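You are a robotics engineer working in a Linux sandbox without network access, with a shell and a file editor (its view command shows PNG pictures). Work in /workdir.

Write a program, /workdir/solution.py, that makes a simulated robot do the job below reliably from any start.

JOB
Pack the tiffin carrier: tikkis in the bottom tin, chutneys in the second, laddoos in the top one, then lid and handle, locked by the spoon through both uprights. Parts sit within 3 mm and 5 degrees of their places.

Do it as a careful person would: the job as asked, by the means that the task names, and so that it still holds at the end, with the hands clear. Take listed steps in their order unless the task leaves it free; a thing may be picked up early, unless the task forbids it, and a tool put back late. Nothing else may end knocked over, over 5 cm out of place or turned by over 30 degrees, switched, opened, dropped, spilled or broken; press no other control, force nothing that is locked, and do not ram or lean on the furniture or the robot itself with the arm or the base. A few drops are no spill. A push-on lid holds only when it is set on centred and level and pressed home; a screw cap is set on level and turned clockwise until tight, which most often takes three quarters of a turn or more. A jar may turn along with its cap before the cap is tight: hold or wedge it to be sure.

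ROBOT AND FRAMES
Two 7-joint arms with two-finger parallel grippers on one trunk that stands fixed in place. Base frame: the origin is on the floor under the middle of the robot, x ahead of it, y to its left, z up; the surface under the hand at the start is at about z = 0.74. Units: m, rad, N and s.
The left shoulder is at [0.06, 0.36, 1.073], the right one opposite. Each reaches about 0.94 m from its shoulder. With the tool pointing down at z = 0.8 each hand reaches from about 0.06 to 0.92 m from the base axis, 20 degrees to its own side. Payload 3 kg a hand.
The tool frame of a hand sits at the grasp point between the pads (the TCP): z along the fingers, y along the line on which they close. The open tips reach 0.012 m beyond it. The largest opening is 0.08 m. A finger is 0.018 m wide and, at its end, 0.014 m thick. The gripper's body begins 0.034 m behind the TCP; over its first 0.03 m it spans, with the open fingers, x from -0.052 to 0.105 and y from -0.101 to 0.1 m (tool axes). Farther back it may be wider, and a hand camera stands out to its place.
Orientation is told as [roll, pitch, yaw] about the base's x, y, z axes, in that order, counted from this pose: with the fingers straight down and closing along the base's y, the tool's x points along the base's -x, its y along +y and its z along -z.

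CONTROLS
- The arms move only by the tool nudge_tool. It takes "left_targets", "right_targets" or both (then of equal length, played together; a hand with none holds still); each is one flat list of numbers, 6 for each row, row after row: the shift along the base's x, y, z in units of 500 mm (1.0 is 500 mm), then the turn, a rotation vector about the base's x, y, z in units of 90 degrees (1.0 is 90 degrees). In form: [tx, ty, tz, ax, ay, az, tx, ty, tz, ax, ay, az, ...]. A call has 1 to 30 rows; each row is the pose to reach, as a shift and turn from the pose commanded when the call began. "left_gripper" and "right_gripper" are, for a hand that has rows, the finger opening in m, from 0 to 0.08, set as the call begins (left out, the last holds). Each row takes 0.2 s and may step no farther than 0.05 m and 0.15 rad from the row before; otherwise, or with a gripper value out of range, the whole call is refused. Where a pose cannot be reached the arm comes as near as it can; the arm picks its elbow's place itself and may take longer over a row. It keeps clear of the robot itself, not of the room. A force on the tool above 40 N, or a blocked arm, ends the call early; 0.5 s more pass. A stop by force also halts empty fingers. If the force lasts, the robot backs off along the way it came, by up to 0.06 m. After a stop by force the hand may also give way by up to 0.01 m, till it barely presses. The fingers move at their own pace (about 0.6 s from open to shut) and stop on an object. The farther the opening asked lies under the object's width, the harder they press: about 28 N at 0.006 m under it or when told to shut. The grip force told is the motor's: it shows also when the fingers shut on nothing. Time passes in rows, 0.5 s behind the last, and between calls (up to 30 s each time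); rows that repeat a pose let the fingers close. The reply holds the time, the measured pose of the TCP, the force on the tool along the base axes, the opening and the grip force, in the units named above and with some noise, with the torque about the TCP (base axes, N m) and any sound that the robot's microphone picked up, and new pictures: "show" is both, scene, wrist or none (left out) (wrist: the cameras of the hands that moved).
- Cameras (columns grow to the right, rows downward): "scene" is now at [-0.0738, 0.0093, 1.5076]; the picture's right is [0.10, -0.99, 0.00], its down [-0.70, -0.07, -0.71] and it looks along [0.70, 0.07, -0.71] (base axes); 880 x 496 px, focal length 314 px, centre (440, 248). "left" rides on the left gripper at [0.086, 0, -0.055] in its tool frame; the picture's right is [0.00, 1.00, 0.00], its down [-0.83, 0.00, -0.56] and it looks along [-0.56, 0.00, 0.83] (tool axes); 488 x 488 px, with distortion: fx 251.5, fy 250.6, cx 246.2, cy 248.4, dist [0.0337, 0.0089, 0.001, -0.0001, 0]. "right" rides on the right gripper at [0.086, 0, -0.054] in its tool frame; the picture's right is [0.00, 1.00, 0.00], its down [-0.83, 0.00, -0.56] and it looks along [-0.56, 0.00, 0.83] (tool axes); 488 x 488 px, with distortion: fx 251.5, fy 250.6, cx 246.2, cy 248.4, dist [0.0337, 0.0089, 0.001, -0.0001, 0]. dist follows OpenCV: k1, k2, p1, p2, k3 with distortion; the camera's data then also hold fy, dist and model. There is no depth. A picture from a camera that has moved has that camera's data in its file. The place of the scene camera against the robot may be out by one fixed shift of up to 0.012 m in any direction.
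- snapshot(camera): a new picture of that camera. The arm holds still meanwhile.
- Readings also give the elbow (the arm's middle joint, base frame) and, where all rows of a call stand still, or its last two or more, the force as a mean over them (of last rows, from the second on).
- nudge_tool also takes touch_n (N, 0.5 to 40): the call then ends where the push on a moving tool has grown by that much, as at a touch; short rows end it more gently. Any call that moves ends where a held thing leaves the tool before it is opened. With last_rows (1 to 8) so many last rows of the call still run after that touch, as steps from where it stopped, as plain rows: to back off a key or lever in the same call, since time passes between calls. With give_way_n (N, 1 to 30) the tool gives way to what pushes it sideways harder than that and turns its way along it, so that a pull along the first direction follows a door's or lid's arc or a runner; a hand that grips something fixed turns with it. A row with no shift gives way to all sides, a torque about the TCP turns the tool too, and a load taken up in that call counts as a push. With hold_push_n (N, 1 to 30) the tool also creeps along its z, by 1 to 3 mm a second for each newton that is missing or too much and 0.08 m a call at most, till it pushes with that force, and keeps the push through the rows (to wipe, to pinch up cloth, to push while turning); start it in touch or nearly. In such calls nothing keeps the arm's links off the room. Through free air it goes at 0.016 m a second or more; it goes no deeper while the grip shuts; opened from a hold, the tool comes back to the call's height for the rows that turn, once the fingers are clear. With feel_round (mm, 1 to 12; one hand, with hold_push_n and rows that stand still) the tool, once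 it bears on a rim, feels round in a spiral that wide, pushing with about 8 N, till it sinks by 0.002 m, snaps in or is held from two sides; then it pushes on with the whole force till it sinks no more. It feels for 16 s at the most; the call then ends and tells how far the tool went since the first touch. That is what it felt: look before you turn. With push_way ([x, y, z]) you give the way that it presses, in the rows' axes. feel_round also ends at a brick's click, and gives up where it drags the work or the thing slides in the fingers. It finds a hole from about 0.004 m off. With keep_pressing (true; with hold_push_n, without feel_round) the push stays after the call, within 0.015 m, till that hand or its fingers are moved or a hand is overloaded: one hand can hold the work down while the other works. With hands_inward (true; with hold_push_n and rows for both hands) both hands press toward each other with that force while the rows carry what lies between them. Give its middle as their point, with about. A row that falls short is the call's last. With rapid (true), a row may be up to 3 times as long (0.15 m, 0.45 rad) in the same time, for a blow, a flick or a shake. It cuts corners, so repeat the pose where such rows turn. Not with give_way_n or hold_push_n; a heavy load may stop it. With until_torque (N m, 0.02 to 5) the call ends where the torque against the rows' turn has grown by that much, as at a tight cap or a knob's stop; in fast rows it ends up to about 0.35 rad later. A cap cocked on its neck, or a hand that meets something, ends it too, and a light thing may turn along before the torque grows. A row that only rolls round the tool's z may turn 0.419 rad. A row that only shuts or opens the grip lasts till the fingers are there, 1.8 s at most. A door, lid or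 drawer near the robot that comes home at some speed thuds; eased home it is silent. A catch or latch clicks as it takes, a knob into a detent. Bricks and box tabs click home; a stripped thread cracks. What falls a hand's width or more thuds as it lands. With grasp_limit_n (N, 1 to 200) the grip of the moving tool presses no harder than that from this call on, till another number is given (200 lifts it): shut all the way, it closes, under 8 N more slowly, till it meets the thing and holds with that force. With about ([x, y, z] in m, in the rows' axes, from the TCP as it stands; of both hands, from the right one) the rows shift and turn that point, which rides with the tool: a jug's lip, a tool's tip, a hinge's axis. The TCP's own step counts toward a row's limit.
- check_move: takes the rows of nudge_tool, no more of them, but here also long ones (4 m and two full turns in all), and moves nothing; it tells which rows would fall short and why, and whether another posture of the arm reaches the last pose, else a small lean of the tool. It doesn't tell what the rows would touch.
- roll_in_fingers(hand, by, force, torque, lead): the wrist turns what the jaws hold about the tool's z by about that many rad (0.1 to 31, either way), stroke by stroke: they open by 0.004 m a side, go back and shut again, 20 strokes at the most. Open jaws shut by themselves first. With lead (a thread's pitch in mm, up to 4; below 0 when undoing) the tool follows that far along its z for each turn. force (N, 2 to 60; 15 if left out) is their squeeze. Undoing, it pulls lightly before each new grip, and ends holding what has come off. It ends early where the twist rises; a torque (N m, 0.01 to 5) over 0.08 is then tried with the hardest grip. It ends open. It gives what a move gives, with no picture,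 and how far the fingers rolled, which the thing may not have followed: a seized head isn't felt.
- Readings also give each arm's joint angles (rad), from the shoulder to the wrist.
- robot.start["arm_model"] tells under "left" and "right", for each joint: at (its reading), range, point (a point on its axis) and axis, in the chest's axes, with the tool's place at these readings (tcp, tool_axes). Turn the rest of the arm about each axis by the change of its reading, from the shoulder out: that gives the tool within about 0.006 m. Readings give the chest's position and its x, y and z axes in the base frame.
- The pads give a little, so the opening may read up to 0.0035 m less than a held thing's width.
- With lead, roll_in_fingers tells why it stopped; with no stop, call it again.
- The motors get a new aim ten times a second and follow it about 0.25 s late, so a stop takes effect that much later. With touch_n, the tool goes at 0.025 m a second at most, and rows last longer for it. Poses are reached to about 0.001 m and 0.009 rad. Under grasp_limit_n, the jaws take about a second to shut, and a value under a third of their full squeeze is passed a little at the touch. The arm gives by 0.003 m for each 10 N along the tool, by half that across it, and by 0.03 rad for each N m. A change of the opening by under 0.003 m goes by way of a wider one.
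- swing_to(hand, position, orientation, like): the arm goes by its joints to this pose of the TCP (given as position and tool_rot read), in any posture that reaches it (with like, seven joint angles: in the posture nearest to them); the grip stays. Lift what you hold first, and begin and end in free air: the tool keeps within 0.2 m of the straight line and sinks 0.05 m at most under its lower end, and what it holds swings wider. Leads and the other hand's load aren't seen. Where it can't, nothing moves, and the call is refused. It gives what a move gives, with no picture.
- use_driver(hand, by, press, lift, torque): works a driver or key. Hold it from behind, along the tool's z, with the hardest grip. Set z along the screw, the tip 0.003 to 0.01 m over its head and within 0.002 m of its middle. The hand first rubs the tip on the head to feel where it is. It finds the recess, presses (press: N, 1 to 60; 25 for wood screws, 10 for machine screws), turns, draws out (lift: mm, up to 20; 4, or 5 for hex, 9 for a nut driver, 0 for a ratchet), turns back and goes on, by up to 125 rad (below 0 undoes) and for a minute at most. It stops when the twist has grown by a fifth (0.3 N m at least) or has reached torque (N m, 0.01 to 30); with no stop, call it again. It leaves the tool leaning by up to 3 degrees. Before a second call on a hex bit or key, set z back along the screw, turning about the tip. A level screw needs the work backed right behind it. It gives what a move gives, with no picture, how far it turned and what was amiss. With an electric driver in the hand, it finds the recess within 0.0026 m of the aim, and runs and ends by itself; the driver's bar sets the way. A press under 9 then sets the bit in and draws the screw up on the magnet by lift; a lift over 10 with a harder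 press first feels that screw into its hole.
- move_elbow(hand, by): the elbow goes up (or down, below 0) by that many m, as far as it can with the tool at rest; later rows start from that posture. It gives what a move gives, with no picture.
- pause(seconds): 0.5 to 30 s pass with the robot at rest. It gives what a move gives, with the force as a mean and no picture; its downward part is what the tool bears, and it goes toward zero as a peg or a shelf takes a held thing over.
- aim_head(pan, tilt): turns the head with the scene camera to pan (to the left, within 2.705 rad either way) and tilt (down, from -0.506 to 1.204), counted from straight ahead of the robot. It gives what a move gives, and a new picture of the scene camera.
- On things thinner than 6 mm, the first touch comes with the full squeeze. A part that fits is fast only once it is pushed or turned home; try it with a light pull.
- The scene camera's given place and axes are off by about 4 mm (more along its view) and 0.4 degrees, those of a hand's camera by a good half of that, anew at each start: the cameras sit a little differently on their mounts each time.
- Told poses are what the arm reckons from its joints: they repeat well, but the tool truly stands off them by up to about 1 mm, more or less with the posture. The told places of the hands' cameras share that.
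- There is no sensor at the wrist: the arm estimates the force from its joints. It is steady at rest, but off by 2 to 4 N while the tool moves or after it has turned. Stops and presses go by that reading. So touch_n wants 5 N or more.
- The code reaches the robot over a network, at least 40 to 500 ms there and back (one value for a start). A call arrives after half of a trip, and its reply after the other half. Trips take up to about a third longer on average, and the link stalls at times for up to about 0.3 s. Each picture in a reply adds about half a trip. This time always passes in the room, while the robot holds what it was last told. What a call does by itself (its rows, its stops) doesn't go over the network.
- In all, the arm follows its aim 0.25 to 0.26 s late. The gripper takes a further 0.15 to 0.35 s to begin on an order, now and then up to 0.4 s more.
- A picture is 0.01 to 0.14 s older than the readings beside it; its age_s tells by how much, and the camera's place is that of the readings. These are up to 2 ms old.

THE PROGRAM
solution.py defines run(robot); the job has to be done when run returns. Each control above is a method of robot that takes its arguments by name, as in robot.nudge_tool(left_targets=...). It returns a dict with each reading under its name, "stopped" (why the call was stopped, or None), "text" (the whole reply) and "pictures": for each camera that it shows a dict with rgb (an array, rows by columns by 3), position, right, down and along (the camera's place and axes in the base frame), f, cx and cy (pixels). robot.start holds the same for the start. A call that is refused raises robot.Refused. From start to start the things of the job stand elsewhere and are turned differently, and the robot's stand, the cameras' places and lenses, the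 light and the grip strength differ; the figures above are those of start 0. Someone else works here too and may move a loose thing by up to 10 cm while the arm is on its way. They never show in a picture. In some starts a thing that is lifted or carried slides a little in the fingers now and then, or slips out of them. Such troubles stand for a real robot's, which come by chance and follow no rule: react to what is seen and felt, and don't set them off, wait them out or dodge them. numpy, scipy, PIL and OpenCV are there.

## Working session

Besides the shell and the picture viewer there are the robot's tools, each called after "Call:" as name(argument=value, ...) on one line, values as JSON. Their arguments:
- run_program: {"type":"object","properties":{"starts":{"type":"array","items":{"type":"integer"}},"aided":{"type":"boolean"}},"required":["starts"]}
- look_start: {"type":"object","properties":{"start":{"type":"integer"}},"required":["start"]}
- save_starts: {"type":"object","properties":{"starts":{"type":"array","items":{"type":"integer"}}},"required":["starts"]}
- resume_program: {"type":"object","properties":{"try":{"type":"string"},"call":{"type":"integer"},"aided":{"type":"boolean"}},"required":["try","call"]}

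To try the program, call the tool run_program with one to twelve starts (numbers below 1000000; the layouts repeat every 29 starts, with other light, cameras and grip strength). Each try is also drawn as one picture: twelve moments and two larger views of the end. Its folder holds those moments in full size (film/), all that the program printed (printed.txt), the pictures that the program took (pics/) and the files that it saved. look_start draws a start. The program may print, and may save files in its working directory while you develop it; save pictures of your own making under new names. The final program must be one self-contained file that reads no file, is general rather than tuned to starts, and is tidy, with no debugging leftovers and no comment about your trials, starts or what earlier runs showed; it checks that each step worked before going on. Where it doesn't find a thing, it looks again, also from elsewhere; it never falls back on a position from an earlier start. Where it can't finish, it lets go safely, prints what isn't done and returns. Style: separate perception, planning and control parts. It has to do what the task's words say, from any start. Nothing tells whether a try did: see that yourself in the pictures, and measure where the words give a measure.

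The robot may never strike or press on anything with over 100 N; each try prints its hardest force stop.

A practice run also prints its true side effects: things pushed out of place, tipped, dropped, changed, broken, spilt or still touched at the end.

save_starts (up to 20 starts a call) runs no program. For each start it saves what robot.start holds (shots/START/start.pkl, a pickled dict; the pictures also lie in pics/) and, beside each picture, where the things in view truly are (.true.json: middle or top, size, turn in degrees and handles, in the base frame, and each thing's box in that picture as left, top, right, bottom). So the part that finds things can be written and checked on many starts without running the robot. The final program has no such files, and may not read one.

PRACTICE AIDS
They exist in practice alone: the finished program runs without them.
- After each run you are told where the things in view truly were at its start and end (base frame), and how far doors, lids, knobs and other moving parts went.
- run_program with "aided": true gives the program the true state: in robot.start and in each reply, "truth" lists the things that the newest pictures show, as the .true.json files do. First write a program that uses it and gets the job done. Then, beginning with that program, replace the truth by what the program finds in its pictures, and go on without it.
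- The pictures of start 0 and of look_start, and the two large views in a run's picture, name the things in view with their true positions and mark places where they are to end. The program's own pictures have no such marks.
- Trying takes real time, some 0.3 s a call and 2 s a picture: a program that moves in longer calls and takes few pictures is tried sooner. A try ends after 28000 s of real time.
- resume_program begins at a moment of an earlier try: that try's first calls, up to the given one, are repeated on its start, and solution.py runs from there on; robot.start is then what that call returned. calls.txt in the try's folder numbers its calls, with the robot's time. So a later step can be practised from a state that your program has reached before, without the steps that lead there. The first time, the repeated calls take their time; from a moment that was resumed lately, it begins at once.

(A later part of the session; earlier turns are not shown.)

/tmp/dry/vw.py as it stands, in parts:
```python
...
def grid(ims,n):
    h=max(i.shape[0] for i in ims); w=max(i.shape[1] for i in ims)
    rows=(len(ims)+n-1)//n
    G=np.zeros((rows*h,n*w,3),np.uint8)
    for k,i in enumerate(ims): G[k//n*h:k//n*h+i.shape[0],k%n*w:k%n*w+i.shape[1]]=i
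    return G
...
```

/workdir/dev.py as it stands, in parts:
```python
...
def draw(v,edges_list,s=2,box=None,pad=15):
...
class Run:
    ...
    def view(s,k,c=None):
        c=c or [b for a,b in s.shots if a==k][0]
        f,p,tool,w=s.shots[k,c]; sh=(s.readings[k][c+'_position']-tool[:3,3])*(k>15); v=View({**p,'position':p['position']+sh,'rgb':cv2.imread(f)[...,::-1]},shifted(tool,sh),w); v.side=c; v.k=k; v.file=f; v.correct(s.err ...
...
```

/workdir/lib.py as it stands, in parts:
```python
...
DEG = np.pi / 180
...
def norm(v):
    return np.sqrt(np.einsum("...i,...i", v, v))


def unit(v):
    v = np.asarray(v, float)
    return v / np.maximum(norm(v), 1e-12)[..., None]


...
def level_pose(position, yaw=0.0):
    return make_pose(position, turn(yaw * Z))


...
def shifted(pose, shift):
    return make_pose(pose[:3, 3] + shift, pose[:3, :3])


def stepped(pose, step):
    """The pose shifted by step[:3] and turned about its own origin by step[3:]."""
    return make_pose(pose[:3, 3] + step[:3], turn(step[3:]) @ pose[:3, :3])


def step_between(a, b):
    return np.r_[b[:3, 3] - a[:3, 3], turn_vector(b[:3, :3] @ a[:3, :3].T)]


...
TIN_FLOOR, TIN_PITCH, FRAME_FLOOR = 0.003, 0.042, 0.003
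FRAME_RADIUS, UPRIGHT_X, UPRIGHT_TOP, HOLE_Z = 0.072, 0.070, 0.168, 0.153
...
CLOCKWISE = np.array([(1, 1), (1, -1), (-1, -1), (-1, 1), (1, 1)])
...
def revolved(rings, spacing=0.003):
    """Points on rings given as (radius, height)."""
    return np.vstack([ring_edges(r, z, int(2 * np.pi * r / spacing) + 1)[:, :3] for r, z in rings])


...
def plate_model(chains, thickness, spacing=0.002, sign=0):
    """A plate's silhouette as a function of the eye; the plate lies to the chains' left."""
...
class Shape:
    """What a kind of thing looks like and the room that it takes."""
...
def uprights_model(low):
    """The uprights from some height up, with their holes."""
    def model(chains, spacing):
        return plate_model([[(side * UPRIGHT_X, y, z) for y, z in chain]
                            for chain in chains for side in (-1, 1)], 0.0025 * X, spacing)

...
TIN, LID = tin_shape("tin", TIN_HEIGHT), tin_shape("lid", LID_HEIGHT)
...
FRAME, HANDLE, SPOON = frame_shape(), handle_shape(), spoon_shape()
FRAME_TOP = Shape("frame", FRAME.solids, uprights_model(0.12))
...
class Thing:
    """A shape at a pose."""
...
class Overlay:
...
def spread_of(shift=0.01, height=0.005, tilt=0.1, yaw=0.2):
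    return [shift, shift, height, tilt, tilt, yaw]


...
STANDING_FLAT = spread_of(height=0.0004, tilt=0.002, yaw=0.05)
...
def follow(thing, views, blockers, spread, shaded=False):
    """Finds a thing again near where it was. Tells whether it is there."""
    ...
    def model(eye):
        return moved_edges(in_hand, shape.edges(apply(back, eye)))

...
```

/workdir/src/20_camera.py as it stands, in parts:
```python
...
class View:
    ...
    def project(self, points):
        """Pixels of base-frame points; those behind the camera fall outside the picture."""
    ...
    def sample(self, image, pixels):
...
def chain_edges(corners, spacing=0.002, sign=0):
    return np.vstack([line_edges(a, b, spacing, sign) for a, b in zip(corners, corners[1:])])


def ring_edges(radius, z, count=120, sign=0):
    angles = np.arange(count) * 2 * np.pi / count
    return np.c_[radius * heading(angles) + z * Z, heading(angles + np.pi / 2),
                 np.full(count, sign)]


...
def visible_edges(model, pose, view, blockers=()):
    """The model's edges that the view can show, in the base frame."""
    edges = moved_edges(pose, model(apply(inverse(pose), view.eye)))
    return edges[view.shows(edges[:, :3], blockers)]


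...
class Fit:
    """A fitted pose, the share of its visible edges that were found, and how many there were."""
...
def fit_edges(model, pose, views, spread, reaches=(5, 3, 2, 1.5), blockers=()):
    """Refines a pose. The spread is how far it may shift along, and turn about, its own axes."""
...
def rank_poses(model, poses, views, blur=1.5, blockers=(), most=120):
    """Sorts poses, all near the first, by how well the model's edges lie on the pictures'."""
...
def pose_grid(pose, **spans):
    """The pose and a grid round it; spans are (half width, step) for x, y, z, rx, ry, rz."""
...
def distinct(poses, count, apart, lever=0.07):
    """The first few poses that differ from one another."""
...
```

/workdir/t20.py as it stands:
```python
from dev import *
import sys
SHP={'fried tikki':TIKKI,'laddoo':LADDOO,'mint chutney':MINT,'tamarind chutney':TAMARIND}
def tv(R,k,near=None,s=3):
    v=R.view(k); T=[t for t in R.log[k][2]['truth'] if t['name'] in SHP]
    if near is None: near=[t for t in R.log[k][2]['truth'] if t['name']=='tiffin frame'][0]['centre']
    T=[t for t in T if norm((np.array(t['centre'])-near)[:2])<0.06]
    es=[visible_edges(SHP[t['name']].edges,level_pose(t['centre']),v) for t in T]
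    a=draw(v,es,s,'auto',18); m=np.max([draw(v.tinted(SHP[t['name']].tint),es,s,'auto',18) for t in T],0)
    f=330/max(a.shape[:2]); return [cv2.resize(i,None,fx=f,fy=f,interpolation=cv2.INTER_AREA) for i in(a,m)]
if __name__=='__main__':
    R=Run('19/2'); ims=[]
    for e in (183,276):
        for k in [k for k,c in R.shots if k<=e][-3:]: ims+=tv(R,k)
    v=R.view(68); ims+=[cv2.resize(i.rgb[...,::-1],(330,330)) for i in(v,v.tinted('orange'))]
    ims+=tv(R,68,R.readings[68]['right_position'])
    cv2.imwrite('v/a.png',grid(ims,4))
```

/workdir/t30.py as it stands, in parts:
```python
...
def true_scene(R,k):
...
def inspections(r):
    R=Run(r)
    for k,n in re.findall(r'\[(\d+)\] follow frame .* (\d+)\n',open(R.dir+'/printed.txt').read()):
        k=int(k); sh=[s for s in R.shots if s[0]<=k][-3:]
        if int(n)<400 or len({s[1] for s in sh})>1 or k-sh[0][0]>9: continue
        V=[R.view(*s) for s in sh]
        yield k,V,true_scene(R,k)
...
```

View /workdir/v/a.png

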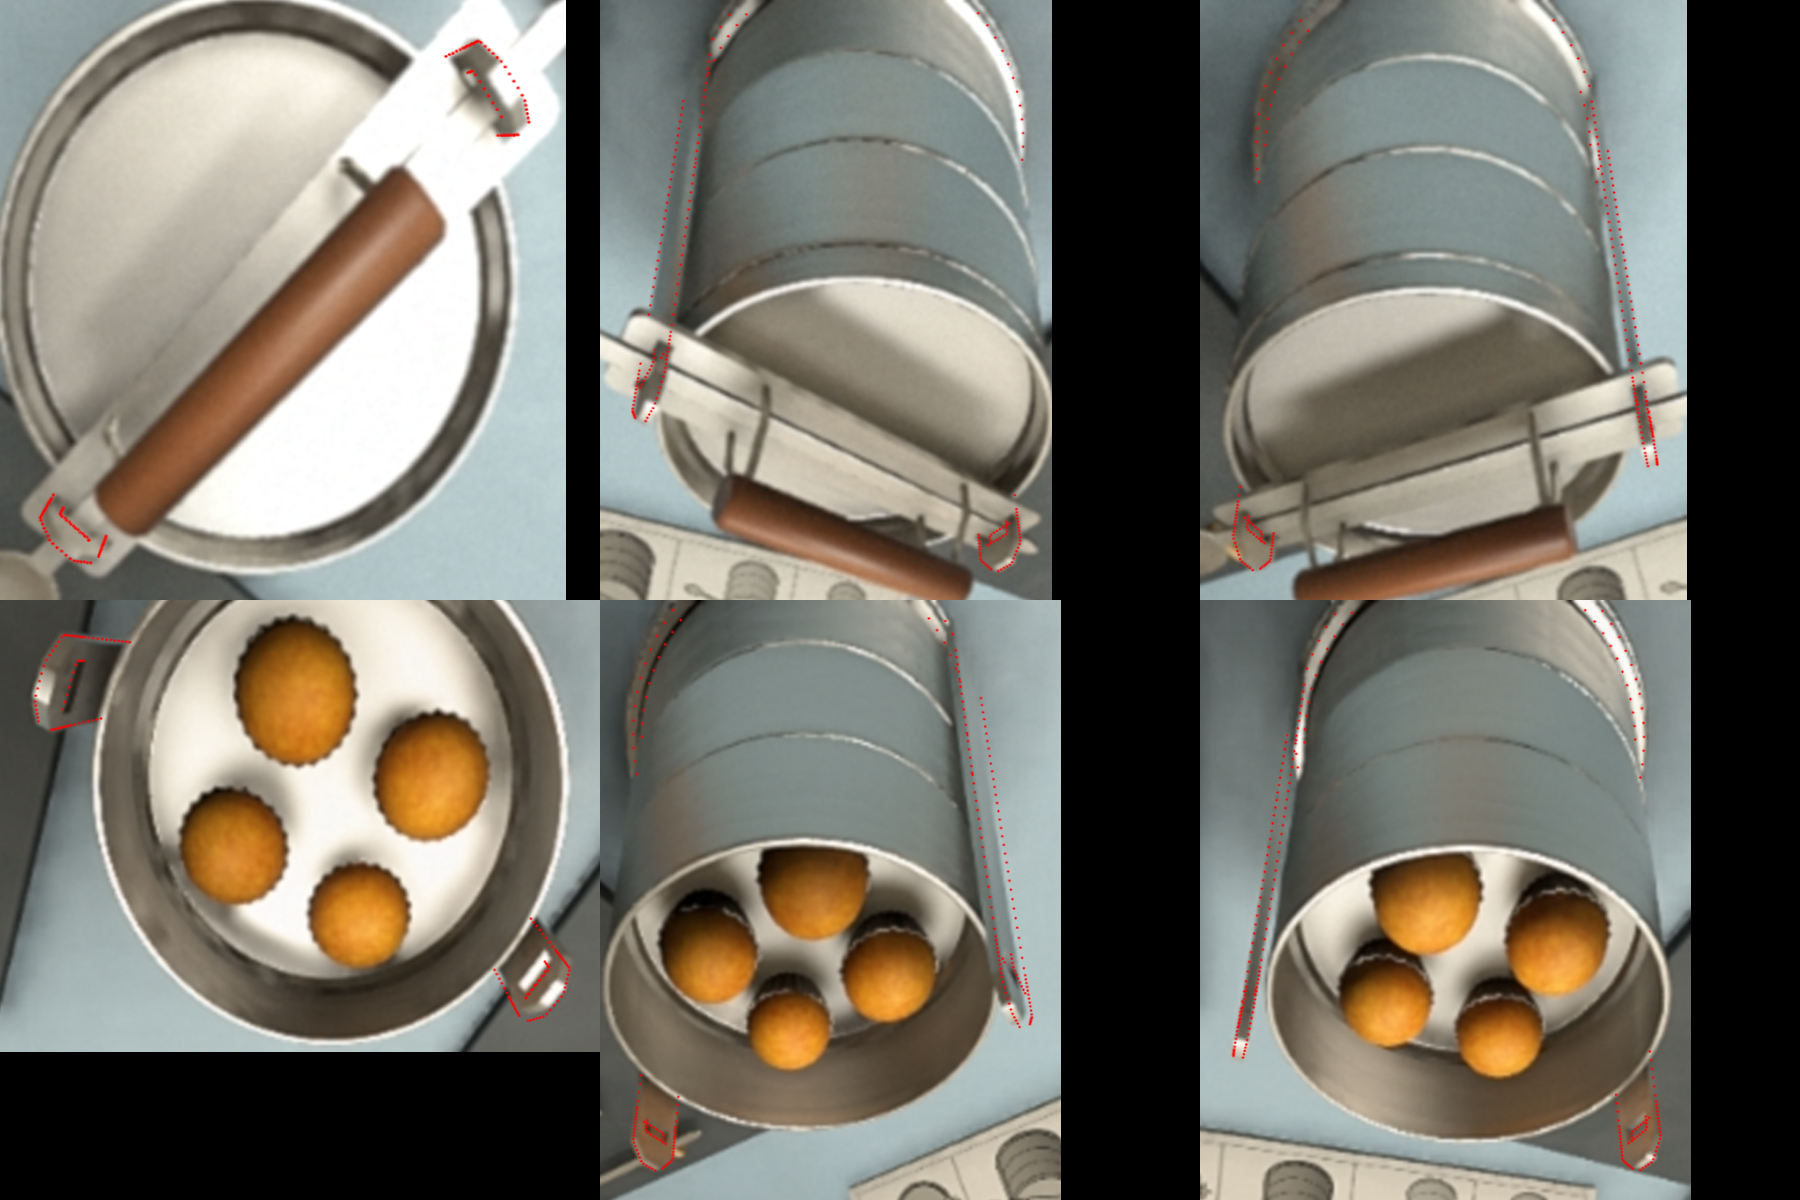

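```bash
cd /workdir && cat > t32.py <<'EOF'
from t30 import *
rings = np.vstack([ring_edges(0.0693, 0.0055, 90), ring_edges(0.066, 0.0055, 90), ring_edges(0.0633, FRAME_FLOOR, 90)])
U12=uprights_model(0.12)
RT=Shape('frame',FRAME.solids,lambda eye:np.vstack([rings,U12(eye)]))
def ff(rank,model,pose,V,B,n=1,reaches=(3,2,1.5)):
    g=pose_grid(pose,x=(.006,.0015),y=(.006,.0015),rz=(.06,.015))
    st=distinct(rank_poses(rank.edges,g,V,blockers=B),n,0.002)
    return max((fit_edges(model.edges,s,V,STANDING_FLAT,reaches,B) for s in st),key=Fit.merit)
VAR={'top':lambda p,V,B:ff(FRAME_TOP,FRAME_TOP,p,V,B),'rt':lambda p,V,B:ff(RT,RT,p,V,B),'full':lambda p,V,B:ff(FRAME,FRAME,p,V,B),'top>full':lambda p,V,B:ff(FRAME_TOP,FRAME,p,V,B)}
if __name__=='__main__':
  for r in sys.argv[1:]:
    res={}
    for k,V,S in inspections(r):
        B=S.stack; P=S.frame.pose; rng=np.random.default_rng(k)
        ves=[t for t in B if t.shape is not HANDLE]
        if not ves: continue
        t=Thing(ves[-1].shape,ves[-1].pose); follow(t,V,[S.frame]+[b for b in B if b is not ves[-1]],spread_of()); b=(t.position-ves[-1].position)*1e3
        res.setdefault((V[0].side,'tin'),[]).append(np.r_[b,0])
        for i in range(2):
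            d=np.r_[rng.uniform(-4,4,2)*1e-3,0,0,0,rng.uniform(-.04,.04)]
            for n,f in VAR.items():
                fit=f(stepped(P,d),V,B); e=step_between(P,fit.pose)*1e3
                res.setdefault((V[0].side,n),[]).append([e[0]-b[0],e[1]-b[1],e[5],fit.support*100])
    for key in sorted(res):
        a=np.array(res[key]); print(r,*key,len(a),'mean',a.mean(0).round(1),'min',a.min(0).round(1),'max',a.max(0).round(1),flush=True)
EOF
(python3 t32.py 20/13 20/2 > f1.txt & python3 t32.py 20/10 20/11 > f2.txt; wait; cat f1.txt f2.txt | sed 's/  */ /g')
```

```text
20/13 left full 18 mean [ 0.4 0.2 -5.8 48.6] min [ -1.6 -1.3 -55.2 39.7] max [ 2. 1.1 23.6 58.5]
20/13 left rt 18 mean [ 0.5 -0.1 -2.7 48. ] min [ -1.4 -1.4 -24. 39.9] max [ 1.6 0.8 17.5 58.6]
20/13 left tin 9 mean [-0.7 0.2 0.9 0. ] min [-1.6 -0.6 0.6 0. ] max [-0.2 0.5 1.2 0. ]
20/13 left top 18 mean [ 0.4 0.1 -4.2 46.8] min [ -1.4 -1. -26.3 40. ] max [ 1.4 0.6 16.4 54.9]
20/13 left top>full 18 mean [ 0.8 0.2 -6.1 49.7] min [ -1.6 -1.2 -23.3 40.7] max [ 2. 1.1 16.4 58.9]
20/13 right full 18 mean [ 0.3 -0.4 -9.4 54.4] min [ -1.8 -1.1 -42. 50.9] max [ 0.7 0.1 8.6 58.6]
20/13 right rt 18 mean [ 0.7 -0.2 -4.6 51.2] min [ 0.3 -0.6 -11.4 45.9] max [ 0.9 0.2 11.1 57.5]
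20/13 right tin 9 mean [-0. 0.3 0.4 0. ] min [-0.3 -0.1 0.3 0. ] max [0.6 0.6 0.5 0. ]
20/13 right top 18 mean [ 0.5 -0.3 -5.2 49.6] min [ 0.4 -0.6 -12. 44.1] max [ 0.7 0.1 10.8 55.6]
20/13 right top>full 18 mean [ 0.5 -0.3 -6.1 54.5] min [ 0.4 -0.6 -13.1 50.7] max [ 0.7 0.1 8.6 58.6]
20/2 left full 18 mean [ 0.4 -0.1 -1.7 59.2] min [-0. -0.7 -4.5 52. ] max [ 1. 0.6 -0.1 64.8]
20/2 left rt 18 mean [ 0.5 0.1 -1.4 57.6] min [ 0. -0.6 -5.6 50.6] max [ 1.1 0.7 9. 64.4]
20/2 left tin 9 mean [ 0.3 -0.7 1. 0. ] min [-0.1 -1.3 0.9 0. ] max [ 0.5 -0.3 1.4 0. ]
20/2 left top 18 mean [ 0.1 0.1 -2.3 54.1] min [-0.5 -0.4 -5.1 47.3] max [ 0.8 0.7 1.5 62.8]
20/2 left top>full 18 mean [ 0.4 -0.1 -0.7 59.3] min [-0. -0.7 -3. 52.5] max [ 1. 0.6 9. 64.8]
20/2 right full 10 mean [-0.7 -1.1 -7.2 49.2] min [ -1. -1.4 -12.4 43.8] max [ 0.3 -0.8 4.2 52.7]
20/2 right rt 10 mean [ 0.4 -0.7 -6.8 44.4] min [ -0.5 -1.1 -35.4 37.2] max [ 3.8 0.7 5.9 51.3]
20/2 right tin 5 mean [0.3 0.4 0.8 0. ] min [-0.2 0.2 0.7 0. ] max [0.7 0.6 1. 0. ]
20/2 right top 10 mean [-0.4 -0.7 -2.8 42.4] min [-1.3 -0.9 -9.3 35.9] max [ 0.4 -0.4 4.3 48.9]
20/2 right top>full 10 mean [-0.6 -1.1 -7.5 49.2] min [ -0.9 -1.4 -12.4 43.8] max [ 0.3 -0.8 4.2 52.7]
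20/10 left full 14 mean [ 1.5 0.6 -1. 66.4] min [ 0.9 0.3 -4.5 62.6] max [ 1.8 1. 7.7 72.6]
20/10 left rt 14 mean [ 1.6 0.6 -0.5 64.8] min [ 0.9 0.4 -4.9 61. ] max [ 1.9 1. 7.9 70.4]
20/10 left tin 7 mean [ 0.2 -0.2 0.3 0. ] min [-0.2 -0.5 0.2 0. ] max [0.6 0.1 0.5 0. ]
20/10 left top 14 mean [ 1. 0.5 1. 59.6] min [ 0.5 0.3 -6.1 54.1] max [ 1.6 0.8 9.1 65.9]
20/10 left top>full 14 mean [ 1.5 0.6 -1. 66.5] min [ 0.9 0.3 -4.5 62.6] max [ 1.8 1. 7.7 72.6]
20/10 right full 6 mean [ -0.2 -0.4 -13.1 51.6] min [ -0.5 -0.6 -18. 48.4] max [ 0.2 -0.3 -8.3 55.7]
20/10 right rt 6 mean [ 0.3 -0.3 -4.5 46.1] min [ 0.1 -0.4 -5.9 42.6] max [ 0.3 -0.2 -2.7 50.1]
20/10 right tin 3 mean [-0.2 0.7 0.2 0. ] min [-0.3 0.6 0.1 0. ] max [-0.2 0.8 0.3 0. ]
20/10 right top 6 mean [ 0.2 -0.1 -4.2 43.8] min [ 0.1 -0.1 -5.8 40.3] max [ 0.4 -0. -3. 48.8]
20/10 right top>full 6 mean [ -0.2 -0.4 -12. 51.6] min [ -0.5 -0.6 -18. 48.4] max [ 0.2 -0.3 -8.3 55.7]
20/11 left full 14 mean [ 1.5 0.3 -4.3 62. ] min [ 1.3 -0.2 -7. 56.3] max [ 1.7 0.7 -1.1 68.5]
20/11 left rt 14 mean [ 1.5 0.3 -3.7 59.8] min [ 1.3 -0. -7.2 55.3] max [ 1.7 0.8 3.9 65.8]
20/11 left tin 7 mean [ 0.2 -0.5 0.6 0. ] min [-0.2 -0.9 0.5 0. ] max [ 0.4 -0.2 0.7 0. ]
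20/11 left top 14 mean [ 1.2 0.3 -3.1 56. ] min [ 0.6 -0.1 -7. 52.3] max [ 1.6 0.9 4.7 62.5]
20/11 left top>full 14 mean [ 1.5 0.3 -4.3 61.9] min [ 1.3 -0.3 -7. 56.3] max [ 1.7 0.7 -1.1 68.5]
20/11 right full 10 mean [ 1.1 -0.5 -4.2 51.3] min [ 0.2 -1.4 -56.1 43.3] max [ 4.1 0.2 12.6 54.8]
20/11 right rt 10 mean [ 0.9 -0.4 -8.5 47.8] min [ -0.4 -1.3 -49.7 38.5] max [ 4.3 0.3 6.3 51.7]
20/11 right tin 5 mean [ 0.2 -0.2 0.8 0. ] min [ 0.1 -0.6 0.5 0. ] max [0.5 0.3 1. 0. ]
20/11 right top 10 mean [ 0.7 -0.3 -9.5 45.9] min [ -1.1 -1.3 -48. 32.7] max [ 4. 0.4 8. 52.4]
20/11 right top>full 10 mean [ 0.9 -0.5 -7.8 51. ] min [ -0.6 -1.4 -56.1 43.3] max [ 4.1 0.2 9.9 54.5]
```

```bash
cd /workdir && cat > t31.py <<'EOF'
from t30 import *
ims=[]
for r,kk in [('20/10',340),('20/11',237)]:
    for k,V,S in inspections(r):
        if k!=kk: continue
        t=Thing(TIN,S.stack[-1].pose); follow(t,V,[S.frame],spread_of()); P=shifted(S.frame.pose,t.position-S.stack[-1].position)
        for v in V:
          E=visible_edges(FRAME_TOP.edges,P,v,S.stack)
          for sg in (-1,1):
            e=E[(E[:,1]-P[1,3])*sg>0]; e=e[e[:,2]>0.875]
            a=draw(v,[e],7,'auto',8); s=300/max(a.shape[:2]); ims.append(cv2.resize(a,None,fx=s,fy=s,interpolation=cv2.INTER_AREA))
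cv2.imwrite('v/a.png',grid(ims,6))
EOF
python3 t31.py
```

```text
(no output)
```

View /workdir/v/a.png

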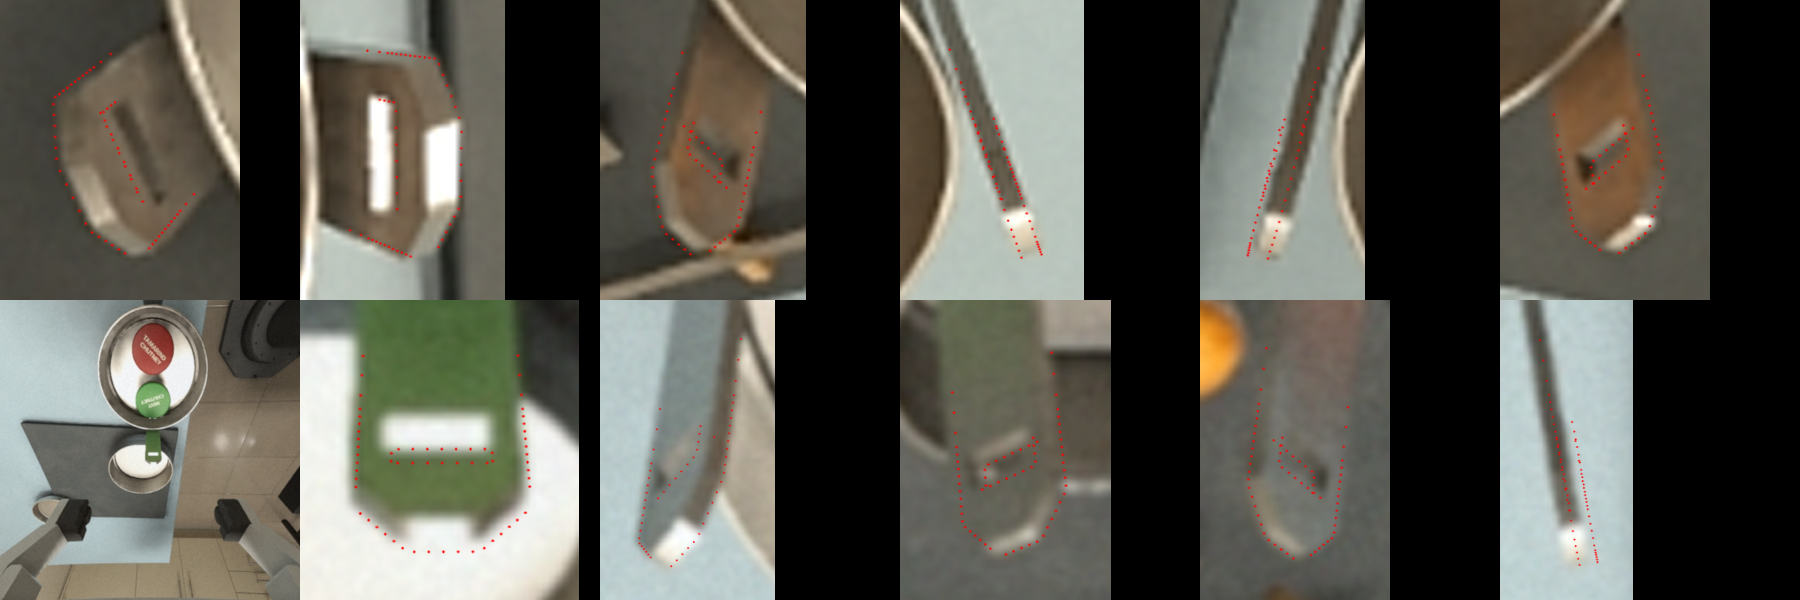

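```bash
cd /workdir && cat > t33.py <<'EOF'
from t32 import *
import t32
def wire(chains, thickness, spacing):
    middle = np.vstack([chain_edges(np.array(chain, float), spacing) for chain in chains])
    outward = np.cross(middle[:, 3:6], thickness)
    def edges(eye):
        sight = eye - middle[:, :3]
        near = np.outer(np.sign(sight @ thickness), np.r_[thickness / 2, 0,0,0,0])
        side=(unit(outward) * unit(sight)).sum(1)
        return np.vstack([(middle + near)[(side<0)|(side>0.4)], (middle - near)[side > 0]])
    return edges
def um(low):
    half = 0.00915
    ch=lambda chains:[[(side * UPRIGHT_X, y, z) for y, z in chain] for chain in chains for side in (-1, 1)]
    sides = plate_model(ch([[(half, low), (half, 0.145)], [(-half, 0.145), (-half, low)]]),0.0025*X, 0.004)
    tip = [(half, 0.145), (half, 0.161), (0.00375, UPRIGHT_TOP)]
    tips = wire(ch([tip + [(-y, z) for y, z in tip[::-1]], CLOCKWISE * (0.0056, 0.003) + (0, HOLE_Z)]),0.0025*X, 0.0015)
    return lambda eye: np.vstack([sides(eye), tips(eye)])
W12=um(0.12); W0=um(0.012)
WT=Shape('frame',FRAME.solids,W12); WR=Shape('frame',FRAME.solids,lambda e:np.vstack([rings,W12(e)])); WF=Shape('frame',FRAME.solids,lambda e:np.vstack([rings,W0(e)]))
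VAR={'wt':lambda p,V,B:ff(WT,WT,p,V,B),'wt3':lambda p,V,B:ff(WT,WT,p,V,B,3),'wr3':lambda p,V,B:ff(WR,WR,p,V,B,3),'wf3':lambda p,V,B:ff(WF,WF,p,V,B,3)}
if __name__=='__main__': exec(open('t32.py').read().split("if __name__=='__main__':")[1].replace('\n  ','\n'))
EOF
(python3 t33.py 20/13 20/2 > f1.txt & python3 t33.py 20/10 20/11 > f2.txt; wait; cat f1.txt f2.txt | grep -v tin | sed 's/  */ /g')
```

```text
20/13 left wf3 18 mean [ 1. 0.8 -11.1 49.1] min [ -1.7 0.1 -21.4 39.1] max [ 2.3 1.4 12.1 56.3]
20/13 left wr3 18 mean [ 0.5 0.3 -5.5 48. ] min [ -1.6 -1.4 -20.2 36.2] max [ 1.2 1.3 18.4 57.3]
20/13 left wt 18 mean [-0.1 0.2 1.9 44.9] min [ -2.6 -0.4 -13.8 34.1] max [ 1.1 1.1 30.4 54.4]
20/13 left wt3 18 mean [ 0.6 0.3 -7.4 47.3] min [ -1.5 -0.9 -15.7 35.2] max [ 1.7 0.9 17.6 56.2]
20/13 right wf3 18 mean [ 0.4 -0.4 -7.6 51. ] min [ -1.8 -1.1 -42.1 46.4] max [ 0.9 0.1 7.9 56.6]
20/13 right wr3 18 mean [ 0.7 -0.3 -4.1 47.7] min [ 0.2 -0.6 -11.2 41.1] max [ 1.1 0.1 8.6 56.6]
20/13 right wt 18 mean [ 0.4 -0.3 -4.9 47. ] min [ 0.3 -0.6 -11.7 40.4] max [ 0.6 0.1 8.5 55.4]
20/13 right wt3 18 mean [ 0.4 -0.4 -4.8 47.1] min [ 0.3 -0.6 -11.7 40.4] max [ 0.6 -0.2 8.5 55.5]
20/2 left wf3 18 mean [ 0.4 -0.1 -1. 59.2] min [ 0. -0.7 -3.5 50. ] max [ 1. 0.6 1.4 66.5]
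20/2 left wr3 18 mean [ 0.5 0. -1.2 58.1] min [ 0.1 -0.6 -4.4 48.7] max [ 1.1 0.7 2.3 66.1]
20/2 left wt 18 mean [ 0.2 0.1 -1.7 55.7] min [-0.4 -0.3 -5. 46.3] max [ 0.8 0.8 2.2 65.8]
20/2 left wt3 18 mean [ 0.2 0.1 -1.7 56. ] min [-0.4 -0.3 -5.3 46.4] max [ 0.8 0.8 2.2 65.8]
20/2 right wf3 10 mean [-0.9 -1.2 -5.9 48.5] min [ -1.9 -1.4 -18.2 43.6] max [ 0.4 -0.9 14.9 52.4]
20/2 right wr3 10 mean [-0.2 -1. 2.8 44.7] min [-1.1 -1.2 -7.4 40.2] max [ 0.5 -0.9 14.3 50.7]
20/2 right wt 10 mean [-0.3 -0.9 4. 42.3] min [-0.9 -1.1 -6.9 36.9] max [ 0.1 -0.7 10.4 49. ]
20/2 right wt3 10 mean [-0.4 -0.8 1.7 42.9] min [-1.3 -1.1 -6.9 36.9] max [ 0.3 -0.6 13.3 49. ]
20/10 left wf3 14 mean [ 1.6 0.6 -0.9 67.4] min [ 0.9 0.4 -1.7 61.5] max [ 1.9 1. -0.3 71.5]
20/10 left wr3 14 mean [ 1.7 0.6 -0.3 65.8] min [ 0.9 0.4 -1.5 58.8] max [ 2. 1. 4.9 68.8]
20/10 left wt 14 mean [ 1.1 0.4 1. 62.4] min [ 0.5 0.2 -4.7 55.9] max [ 1.6 0.8 8. 67.5]
20/10 left wt3 14 mean [ 1.1 0.5 0.9 62.7] min [ 0. 0.2 -4.7 55.9] max [ 1.6 0.8 7.4 67.5]
20/10 right wf3 6 mean [ -0.3 -0.5 -14.3 50.1] min [ -0.6 -0.7 -18.1 46.6] max [ 0. -0.4 -10.2 54.5]
20/10 right wr3 6 mean [ 0.1 -0.5 -7.4 45.3] min [ -0.2 -0.6 -13.5 40.8] max [ 0.3 -0.3 -2.7 50.5]
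20/10 right wt 6 mean [ 0.2 -0.4 -4.5 42.3] min [ -0.6 -0.7 -15.5 37.3] max [ 1. -0.2 4.9 47.7]
20/10 right wt3 6 mean [-0.1 -0.5 -9.4 42.8] min [ -0.7 -0.7 -16.5 37.3] max [ 0.2 -0.3 -3.7 48.9]
20/11 left wf3 14 mean [ 1.5 0.3 -3.4 61.9] min [ 1.3 -0.3 -6.2 56.4] max [ 1.8 0.8 0. 67.8]
20/11 left wr3 14 mean [ 1.6 0.3 -3.3 60.2] min [ 1.3 -0.3 -6.3 55.5] max [ 1.8 0.6 -0.3 64.9]
20/11 left wt 14 mean [ 1.2 0.3 -3.1 57.5] min [ 0.6 -0.1 -6.5 52. ] max [ 1.6 0.9 2.3 62.3]
20/11 left wt3 14 mean [ 1.1 0.2 -2.1 58.2] min [ 0.6 -0.1 -6.5 54.4] max [ 1.6 0.5 2.3 62.3]
20/11 right wf3 10 mean [ 0.8 -0.6 4.6 50.1] min [ -0.6 -1.4 -22.2 45.9] max [ 1.2 0.3 15.1 55.1]
20/11 right wr3 10 mean [ 0.3 -0.6 -4.8 47.2] min [ -0.9 -1.4 -23. 41.5] max [ 1.2 0.3 12.1 54.2]
20/11 right wt 10 mean [ 0.2 -0.6 -5.9 44.7] min [ -1.2 -1.6 -24.4 37.5] max [ 1.6 0.3 12.3 55.7]
20/11 right wt3 10 mean [ 0.5 -0.6 -1.8 45.8] min [ -1.2 -1.6 -23.4 38.8] max [ 1.6 0.4 13.9 55.7]
```

```bash
cd /workdir && cat > t34.py <<'EOF'
from t33 import *
for r in sys.argv[1:]:
    R=Run(r)
    for k,n in re.findall(r'\[(\d+)\] follow frame .* (\d+)\n',open(R.dir+'/printed.txt').read()):
        k=int(k); n=int(n)
        if n>=400 or k<200: continue
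        sh=[s for s in R.shots if s[0]<=k][-2:]; S=true_scene(R,k); V=[R.view(*s) for s in sh]; P=S.frame.pose
        if V[-1].side=='right' or V[-1].opening<0.03:
            kind='handle'; S.stack=[t for t in S.stack if t.shape is not HANDLE]
            for v in V:
                v.blockers=[Thing(HANDLE,level_pose(t['centre']-0.023*Z,t['yaw']*DEG)) for t in R.log[v.k][2]['truth'] if 'handle' in t['name']]
            sp=spread_of(0.01, 0.001, 1e-4, 1e-4)
        elif norm(V[0].eye-V[1].eye)>0.02: kind='spoon'; sp=[0.01, 0.01, 0.003, 1e-4, 1e-3, 0.02]
        else: continue
        out=[]
        for m in (FRAME_TOP,WT):
            o=[]
            rng=np.random.default_rng(k)
            for i in range(2):
                p=stepped(P,np.r_[rng.uniform(-3,3,2)*1e-3,0,0,0,rng.uniform(-.03,.03)])
                g=pose_grid(p,x=(.009,.0015),y=(.009,.0015),rz=(.06,.015))
                st=distinct(rank_poses(m.edges,g,V,blockers=S.stack),3,0.002)
                f=max((fit_edges(m.edges,s,V,sp,(3,2,1.5),S.stack) for s in st),key=Fit.merit); e=step_between(P,f.pose)*1e3
                o.append(f"{e[0]:.1f},{e[1]:.1f},{e[2]:.1f},{e[5]:.0f} {f.support:.2f}")
            out.append(' / '.join(o))
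        print(r,k,kind,' || '.join(out))
EOF
python3 t34.py 20/13 20/2 20/10 20/11
```

```text
20/13 357 handle 1.3,0.3,0.5,-7 0.50 / 3.1,0.5,-0.0,-33 0.51 || 0.7,-0.2,0.2,-22 0.48 / 3.1,0.5,0.1,-33 0.45
20/13 395 spoon -0.2,-0.4,-1.0,5 0.60 / -0.2,-0.4,-1.0,5 0.60 || -0.1,-0.4,-1.1,4 0.53 / -0.1,-0.4,-1.1,4 0.52
20/2 423 handle -0.1,0.4,0.5,13 0.41 / 0.2,0.4,0.0,7 0.42 || 0.7,0.4,-0.5,-2 0.48 / 0.1,0.3,-0.2,7 0.49
20/2 462 spoon -0.4,-1.2,-0.3,17 0.57 / 0.2,-1.1,-0.2,8 0.57 || 0.6,-1.1,-0.4,4 0.52 / 0.7,-1.0,-0.4,4 0.52
20/10 375 handle 1.6,-2.3,1.1,15 0.45 / 0.5,0.9,0.8,10 0.46 || 0.1,0.6,0.8,15 0.44 / 0.6,0.6,0.8,10 0.47
20/10 414 spoon 1.4,-0.3,-0.9,1 0.60 / 1.4,-0.3,-0.9,1 0.59 || 1.6,-0.2,-1.1,1 0.54 / 1.6,-0.2,-1.0,0 0.54
20/11 363 handle 0.2,0.4,0.8,16 0.43 / 4.5,1.0,0.2,-44 0.40 || -1.9,1.0,-0.2,31 0.38 / 4.4,1.0,0.1,-44 0.37
20/11 406 handle 2.3,0.5,0.2,-16 0.44 / 1.2,0.4,0.5,-1 0.44 || -0.9,-0.0,0.5,29 0.43 / -1.9,-0.1,-0.3,44 0.42
20/11 444 spoon 0.7,-1.0,-0.9,17 0.59 / 1.1,-0.9,-0.8,10 0.58 || 1.2,-0.9,-0.9,9 0.49 / 1.3,-0.9,-1.0,8 0.49
```

```bash
cd /workdir && sed -i "s/^VAR=.*/VAR={'top3':lambda p,V,B:ff(FRAME_TOP,FRAME_TOP,p,V,B,3),'wt3':lambda p,V,B:ff(WT,WT,p,V,B,3),'top5':lambda p,V,B:ff(FRAME_TOP,FRAME_TOP,p,V,B,3,(5,3,2,1.5)),'topw':lambda p,V,B:ff(FRAME_TOP,FRAME_TOP,p,V,B,3,(4,3,3))}/" t33.py && (python3 t33.py 20/13 20/2 > f1.txt & python3 t33.py 20/10 20/11 > f2.txt; wait; cat f1.txt f2.txt | grep -v tin | sed 's/  */ /g')
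```

```text
20/13 left top3 18 mean [ 0.8 0.5 -12.3 50.2] min [ -0.1 0.2 -26.3 41. ] max [ 1.8 0.9 -0.3 58.5]
20/13 left top5 18 mean [ 0.7 0.4 -9.4 49.6] min [ -0.7 0.1 -27.5 40.9] max [ 1.8 1. 12.5 58.1]
20/13 left topw 18 mean [ 0.9 0.2 -10.1 50.3] min [ 0.2 -0.2 -26.8 41.8] max [ 1.8 0.8 15.9 60.4]
20/13 left wt3 18 mean [ 0.6 0.3 -7.4 47.3] min [ -1.5 -0.9 -15.7 35.2] max [ 1.7 0.9 17.6 56.2]
20/13 right top3 18 mean [ 0.2 -0.3 -8.9 49.9] min [ -2.2 -0.9 -43.5 44.5] max [ 0.7 0.1 10.8 55.6]
20/13 right top5 18 mean [ 0.2 -0.3 -8.9 49.9] min [ -2.2 -0.9 -43.4 45. ] max [ 0.6 0.1 10. 55.9]
20/13 right topw 18 mean [ 0.2 -0.3 -7.5 49.7] min [ -2. -0.9 -42.9 45.2] max [ 0.7 0.1 10.4 56.3]
20/13 right wt3 18 mean [ 0.4 -0.4 -4.8 47.1] min [ 0.3 -0.6 -11.7 40.4] max [ 0.6 -0.2 8.5 55.5]
20/2 left top3 18 mean [ 0.2 0.1 -1.5 54.2] min [-0.5 -0.4 -5.1 47.3] max [ 0.8 0.7 7.1 63. ]
20/2 left top5 18 mean [ 0.1 0.1 -2.4 54.2] min [-0.5 -0.4 -5.3 47.3] max [ 0.8 0.7 1.3 63. ]
20/2 left topw 18 mean [ 0.2 -0. -1.6 53.5] min [-0.3 -0.4 -3.8 47.3] max [ 0.8 0.6 0.1 63.2]
20/2 left wt3 18 mean [ 0.2 0.1 -1.7 56. ] min [-0.4 -0.3 -5.3 46.4] max [ 0.8 0.8 2.2 65.8]
20/2 right top3 10 mean [-0.3 -0.7 -2.5 42.6] min [-1.3 -0.9 -9.3 35.9] max [ 0.4 -0.4 4.4 49.4]
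20/2 right top5 10 mean [-0.3 -0.7 0.2 42.7] min [-1.4 -1.1 -8. 36.2] max [ 0.3 -0.5 10.1 49.6]
20/2 right topw 10 mean [-0.3 -0.6 1. 42.4] min [-1. -0.8 -5.5 36.3] max [ 0.2 -0.2 6.7 49.5]
20/2 right wt3 10 mean [-0.4 -0.8 1.7 42.9] min [-1.3 -1.1 -6.9 36.9] max [ 0.3 -0.6 13.3 49. ]
20/10 left top3 14 mean [ 1. 0.5 0.1 59.9] min [ 0.5 0.3 -6.1 54.9] max [ 1.6 1.1 8.4 65.9]
20/10 left top5 14 mean [ 1.1 0.5 0.2 59.9] min [ 0.5 0.3 -6.1 55. ] max [ 1.6 1. 8.4 65.9]
20/10 left topw 14 mean [ 1.2 0.2 -0.7 58.5] min [ 0.5 -0. -3.1 54.2] max [ 1.6 0.6 5.5 65.3]
20/10 left wt3 14 mean [ 1.1 0.5 0.9 62.7] min [ 0. 0.2 -4.7 55.9] max [ 1.6 0.8 7.4 67.5]
20/10 right top3 6 mean [ 0.3 0. -5.4 44.1] min [ 0.1 -0.2 -7.3 40.7] max [ 0.8 0.5 -3.3 48.8]
20/10 right top5 6 mean [ 0.3 -0. -4.7 43.9] min [ 0.2 -0.2 -7.6 40.2] max [ 0.7 0.4 -1.1 48.7]
20/10 right topw 6 mean [ 0.5 -0.1 -3.3 43.7] min [ 0.3 -0.2 -5.9 40.9] max [ 1. 0.1 7.4 48.3]
20/10 right wt3 6 mean [-0.1 -0.5 -9.4 42.8] min [ -0.7 -0.7 -16.5 37.3] max [ 0.2 -0.3 -3.7 48.9]
20/11 left top3 14 mean [ 1.2 0.3 -3. 56.5] min [ 0.6 -0.1 -7. 52.5] max [ 1.6 0.6 1.8 62.6]
20/11 left top5 14 mean [ 1.2 0.3 -2.8 56.7] min [ 0.6 -0.1 -7. 52.4] max [ 1.6 0.6 1.5 63. ]
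20/11 left topw 14 mean [ 1.2 0.1 -1.9 55.8] min [ 0.7 -0.2 -5.7 52.2] max [ 1.7 0.3 1.5 61.8]
20/11 left wt3 14 mean [ 1.1 0.2 -2.1 58.2] min [ 0.6 -0.1 -6.5 54.4] max [ 1.6 0.5 2.3 62.3]
20/11 right top3 10 mean [ 1.2 -0.4 7. 48.6] min [ 0.6 -1.3 -9.7 42.2] max [ 1.6 0.4 19.1 57.7]
20/11 right top5 10 mean [ 1.1 -0.4 6.1 48.7] min [ 0.6 -1.2 -9.5 42.6] max [ 1.6 0.4 19.2 57.7]
20/11 right topw 10 mean [ 1.2 -0.4 5.4 48.7] min [ 0.6 -0.9 -10.1 42.5] max [ 1.5 -0. 17.7 58.4]
20/11 right wt3 10 mean [ 0.5 -0.6 -1.8 45.8] min [ -1.2 -1.6 -23.4 38.8] max [ 1.6 0.4 13.9 55.7]
```

```bash
cd /workdir && cat > t35.py <<'EOF'
from t20 import *
ims=[]
for r,k in [('20/2',271),('19/2',252),('20/13',193)]:
    R=Run(r); k=[a for a,c in R.shots if a<=k][-1]; ims+=tv(R,k)
    v=R.view(k); t=[t for t in R.log[k][2]['truth'] if 'tamar' in t['name']][0]
    print(r,v.sample(v.rgb,v.project(t['centre']+revolved([(0.02,0.016)],0.03))).tolist())
R=Run('20/2')
for k in [a for a,c in R.shots if a<=517][-3:]: ims.append(R.view(k).rgb[...,::-1].copy())
cv2.imwrite('v/a.png',np.vstack([cv2.resize(grid(ims[:6],6),(1464,244)),grid(ims[6:],3)[:,:1464]]))
EOF
python3 t35.py
```

```text
20/2 [[228, 134, 120], [245, 149, 134], [252, 170, 156], [213, 132, 118], [238, 221, 208]]
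19/2 [[207, 124, 110], [220, 133, 120], [224, 148, 136], [190, 115, 103], [158, 84, 76]]
20/13 [[176, 96, 85], [194, 108, 98], [204, 134, 123], [171, 101, 90], [139, 76, 70]]
```

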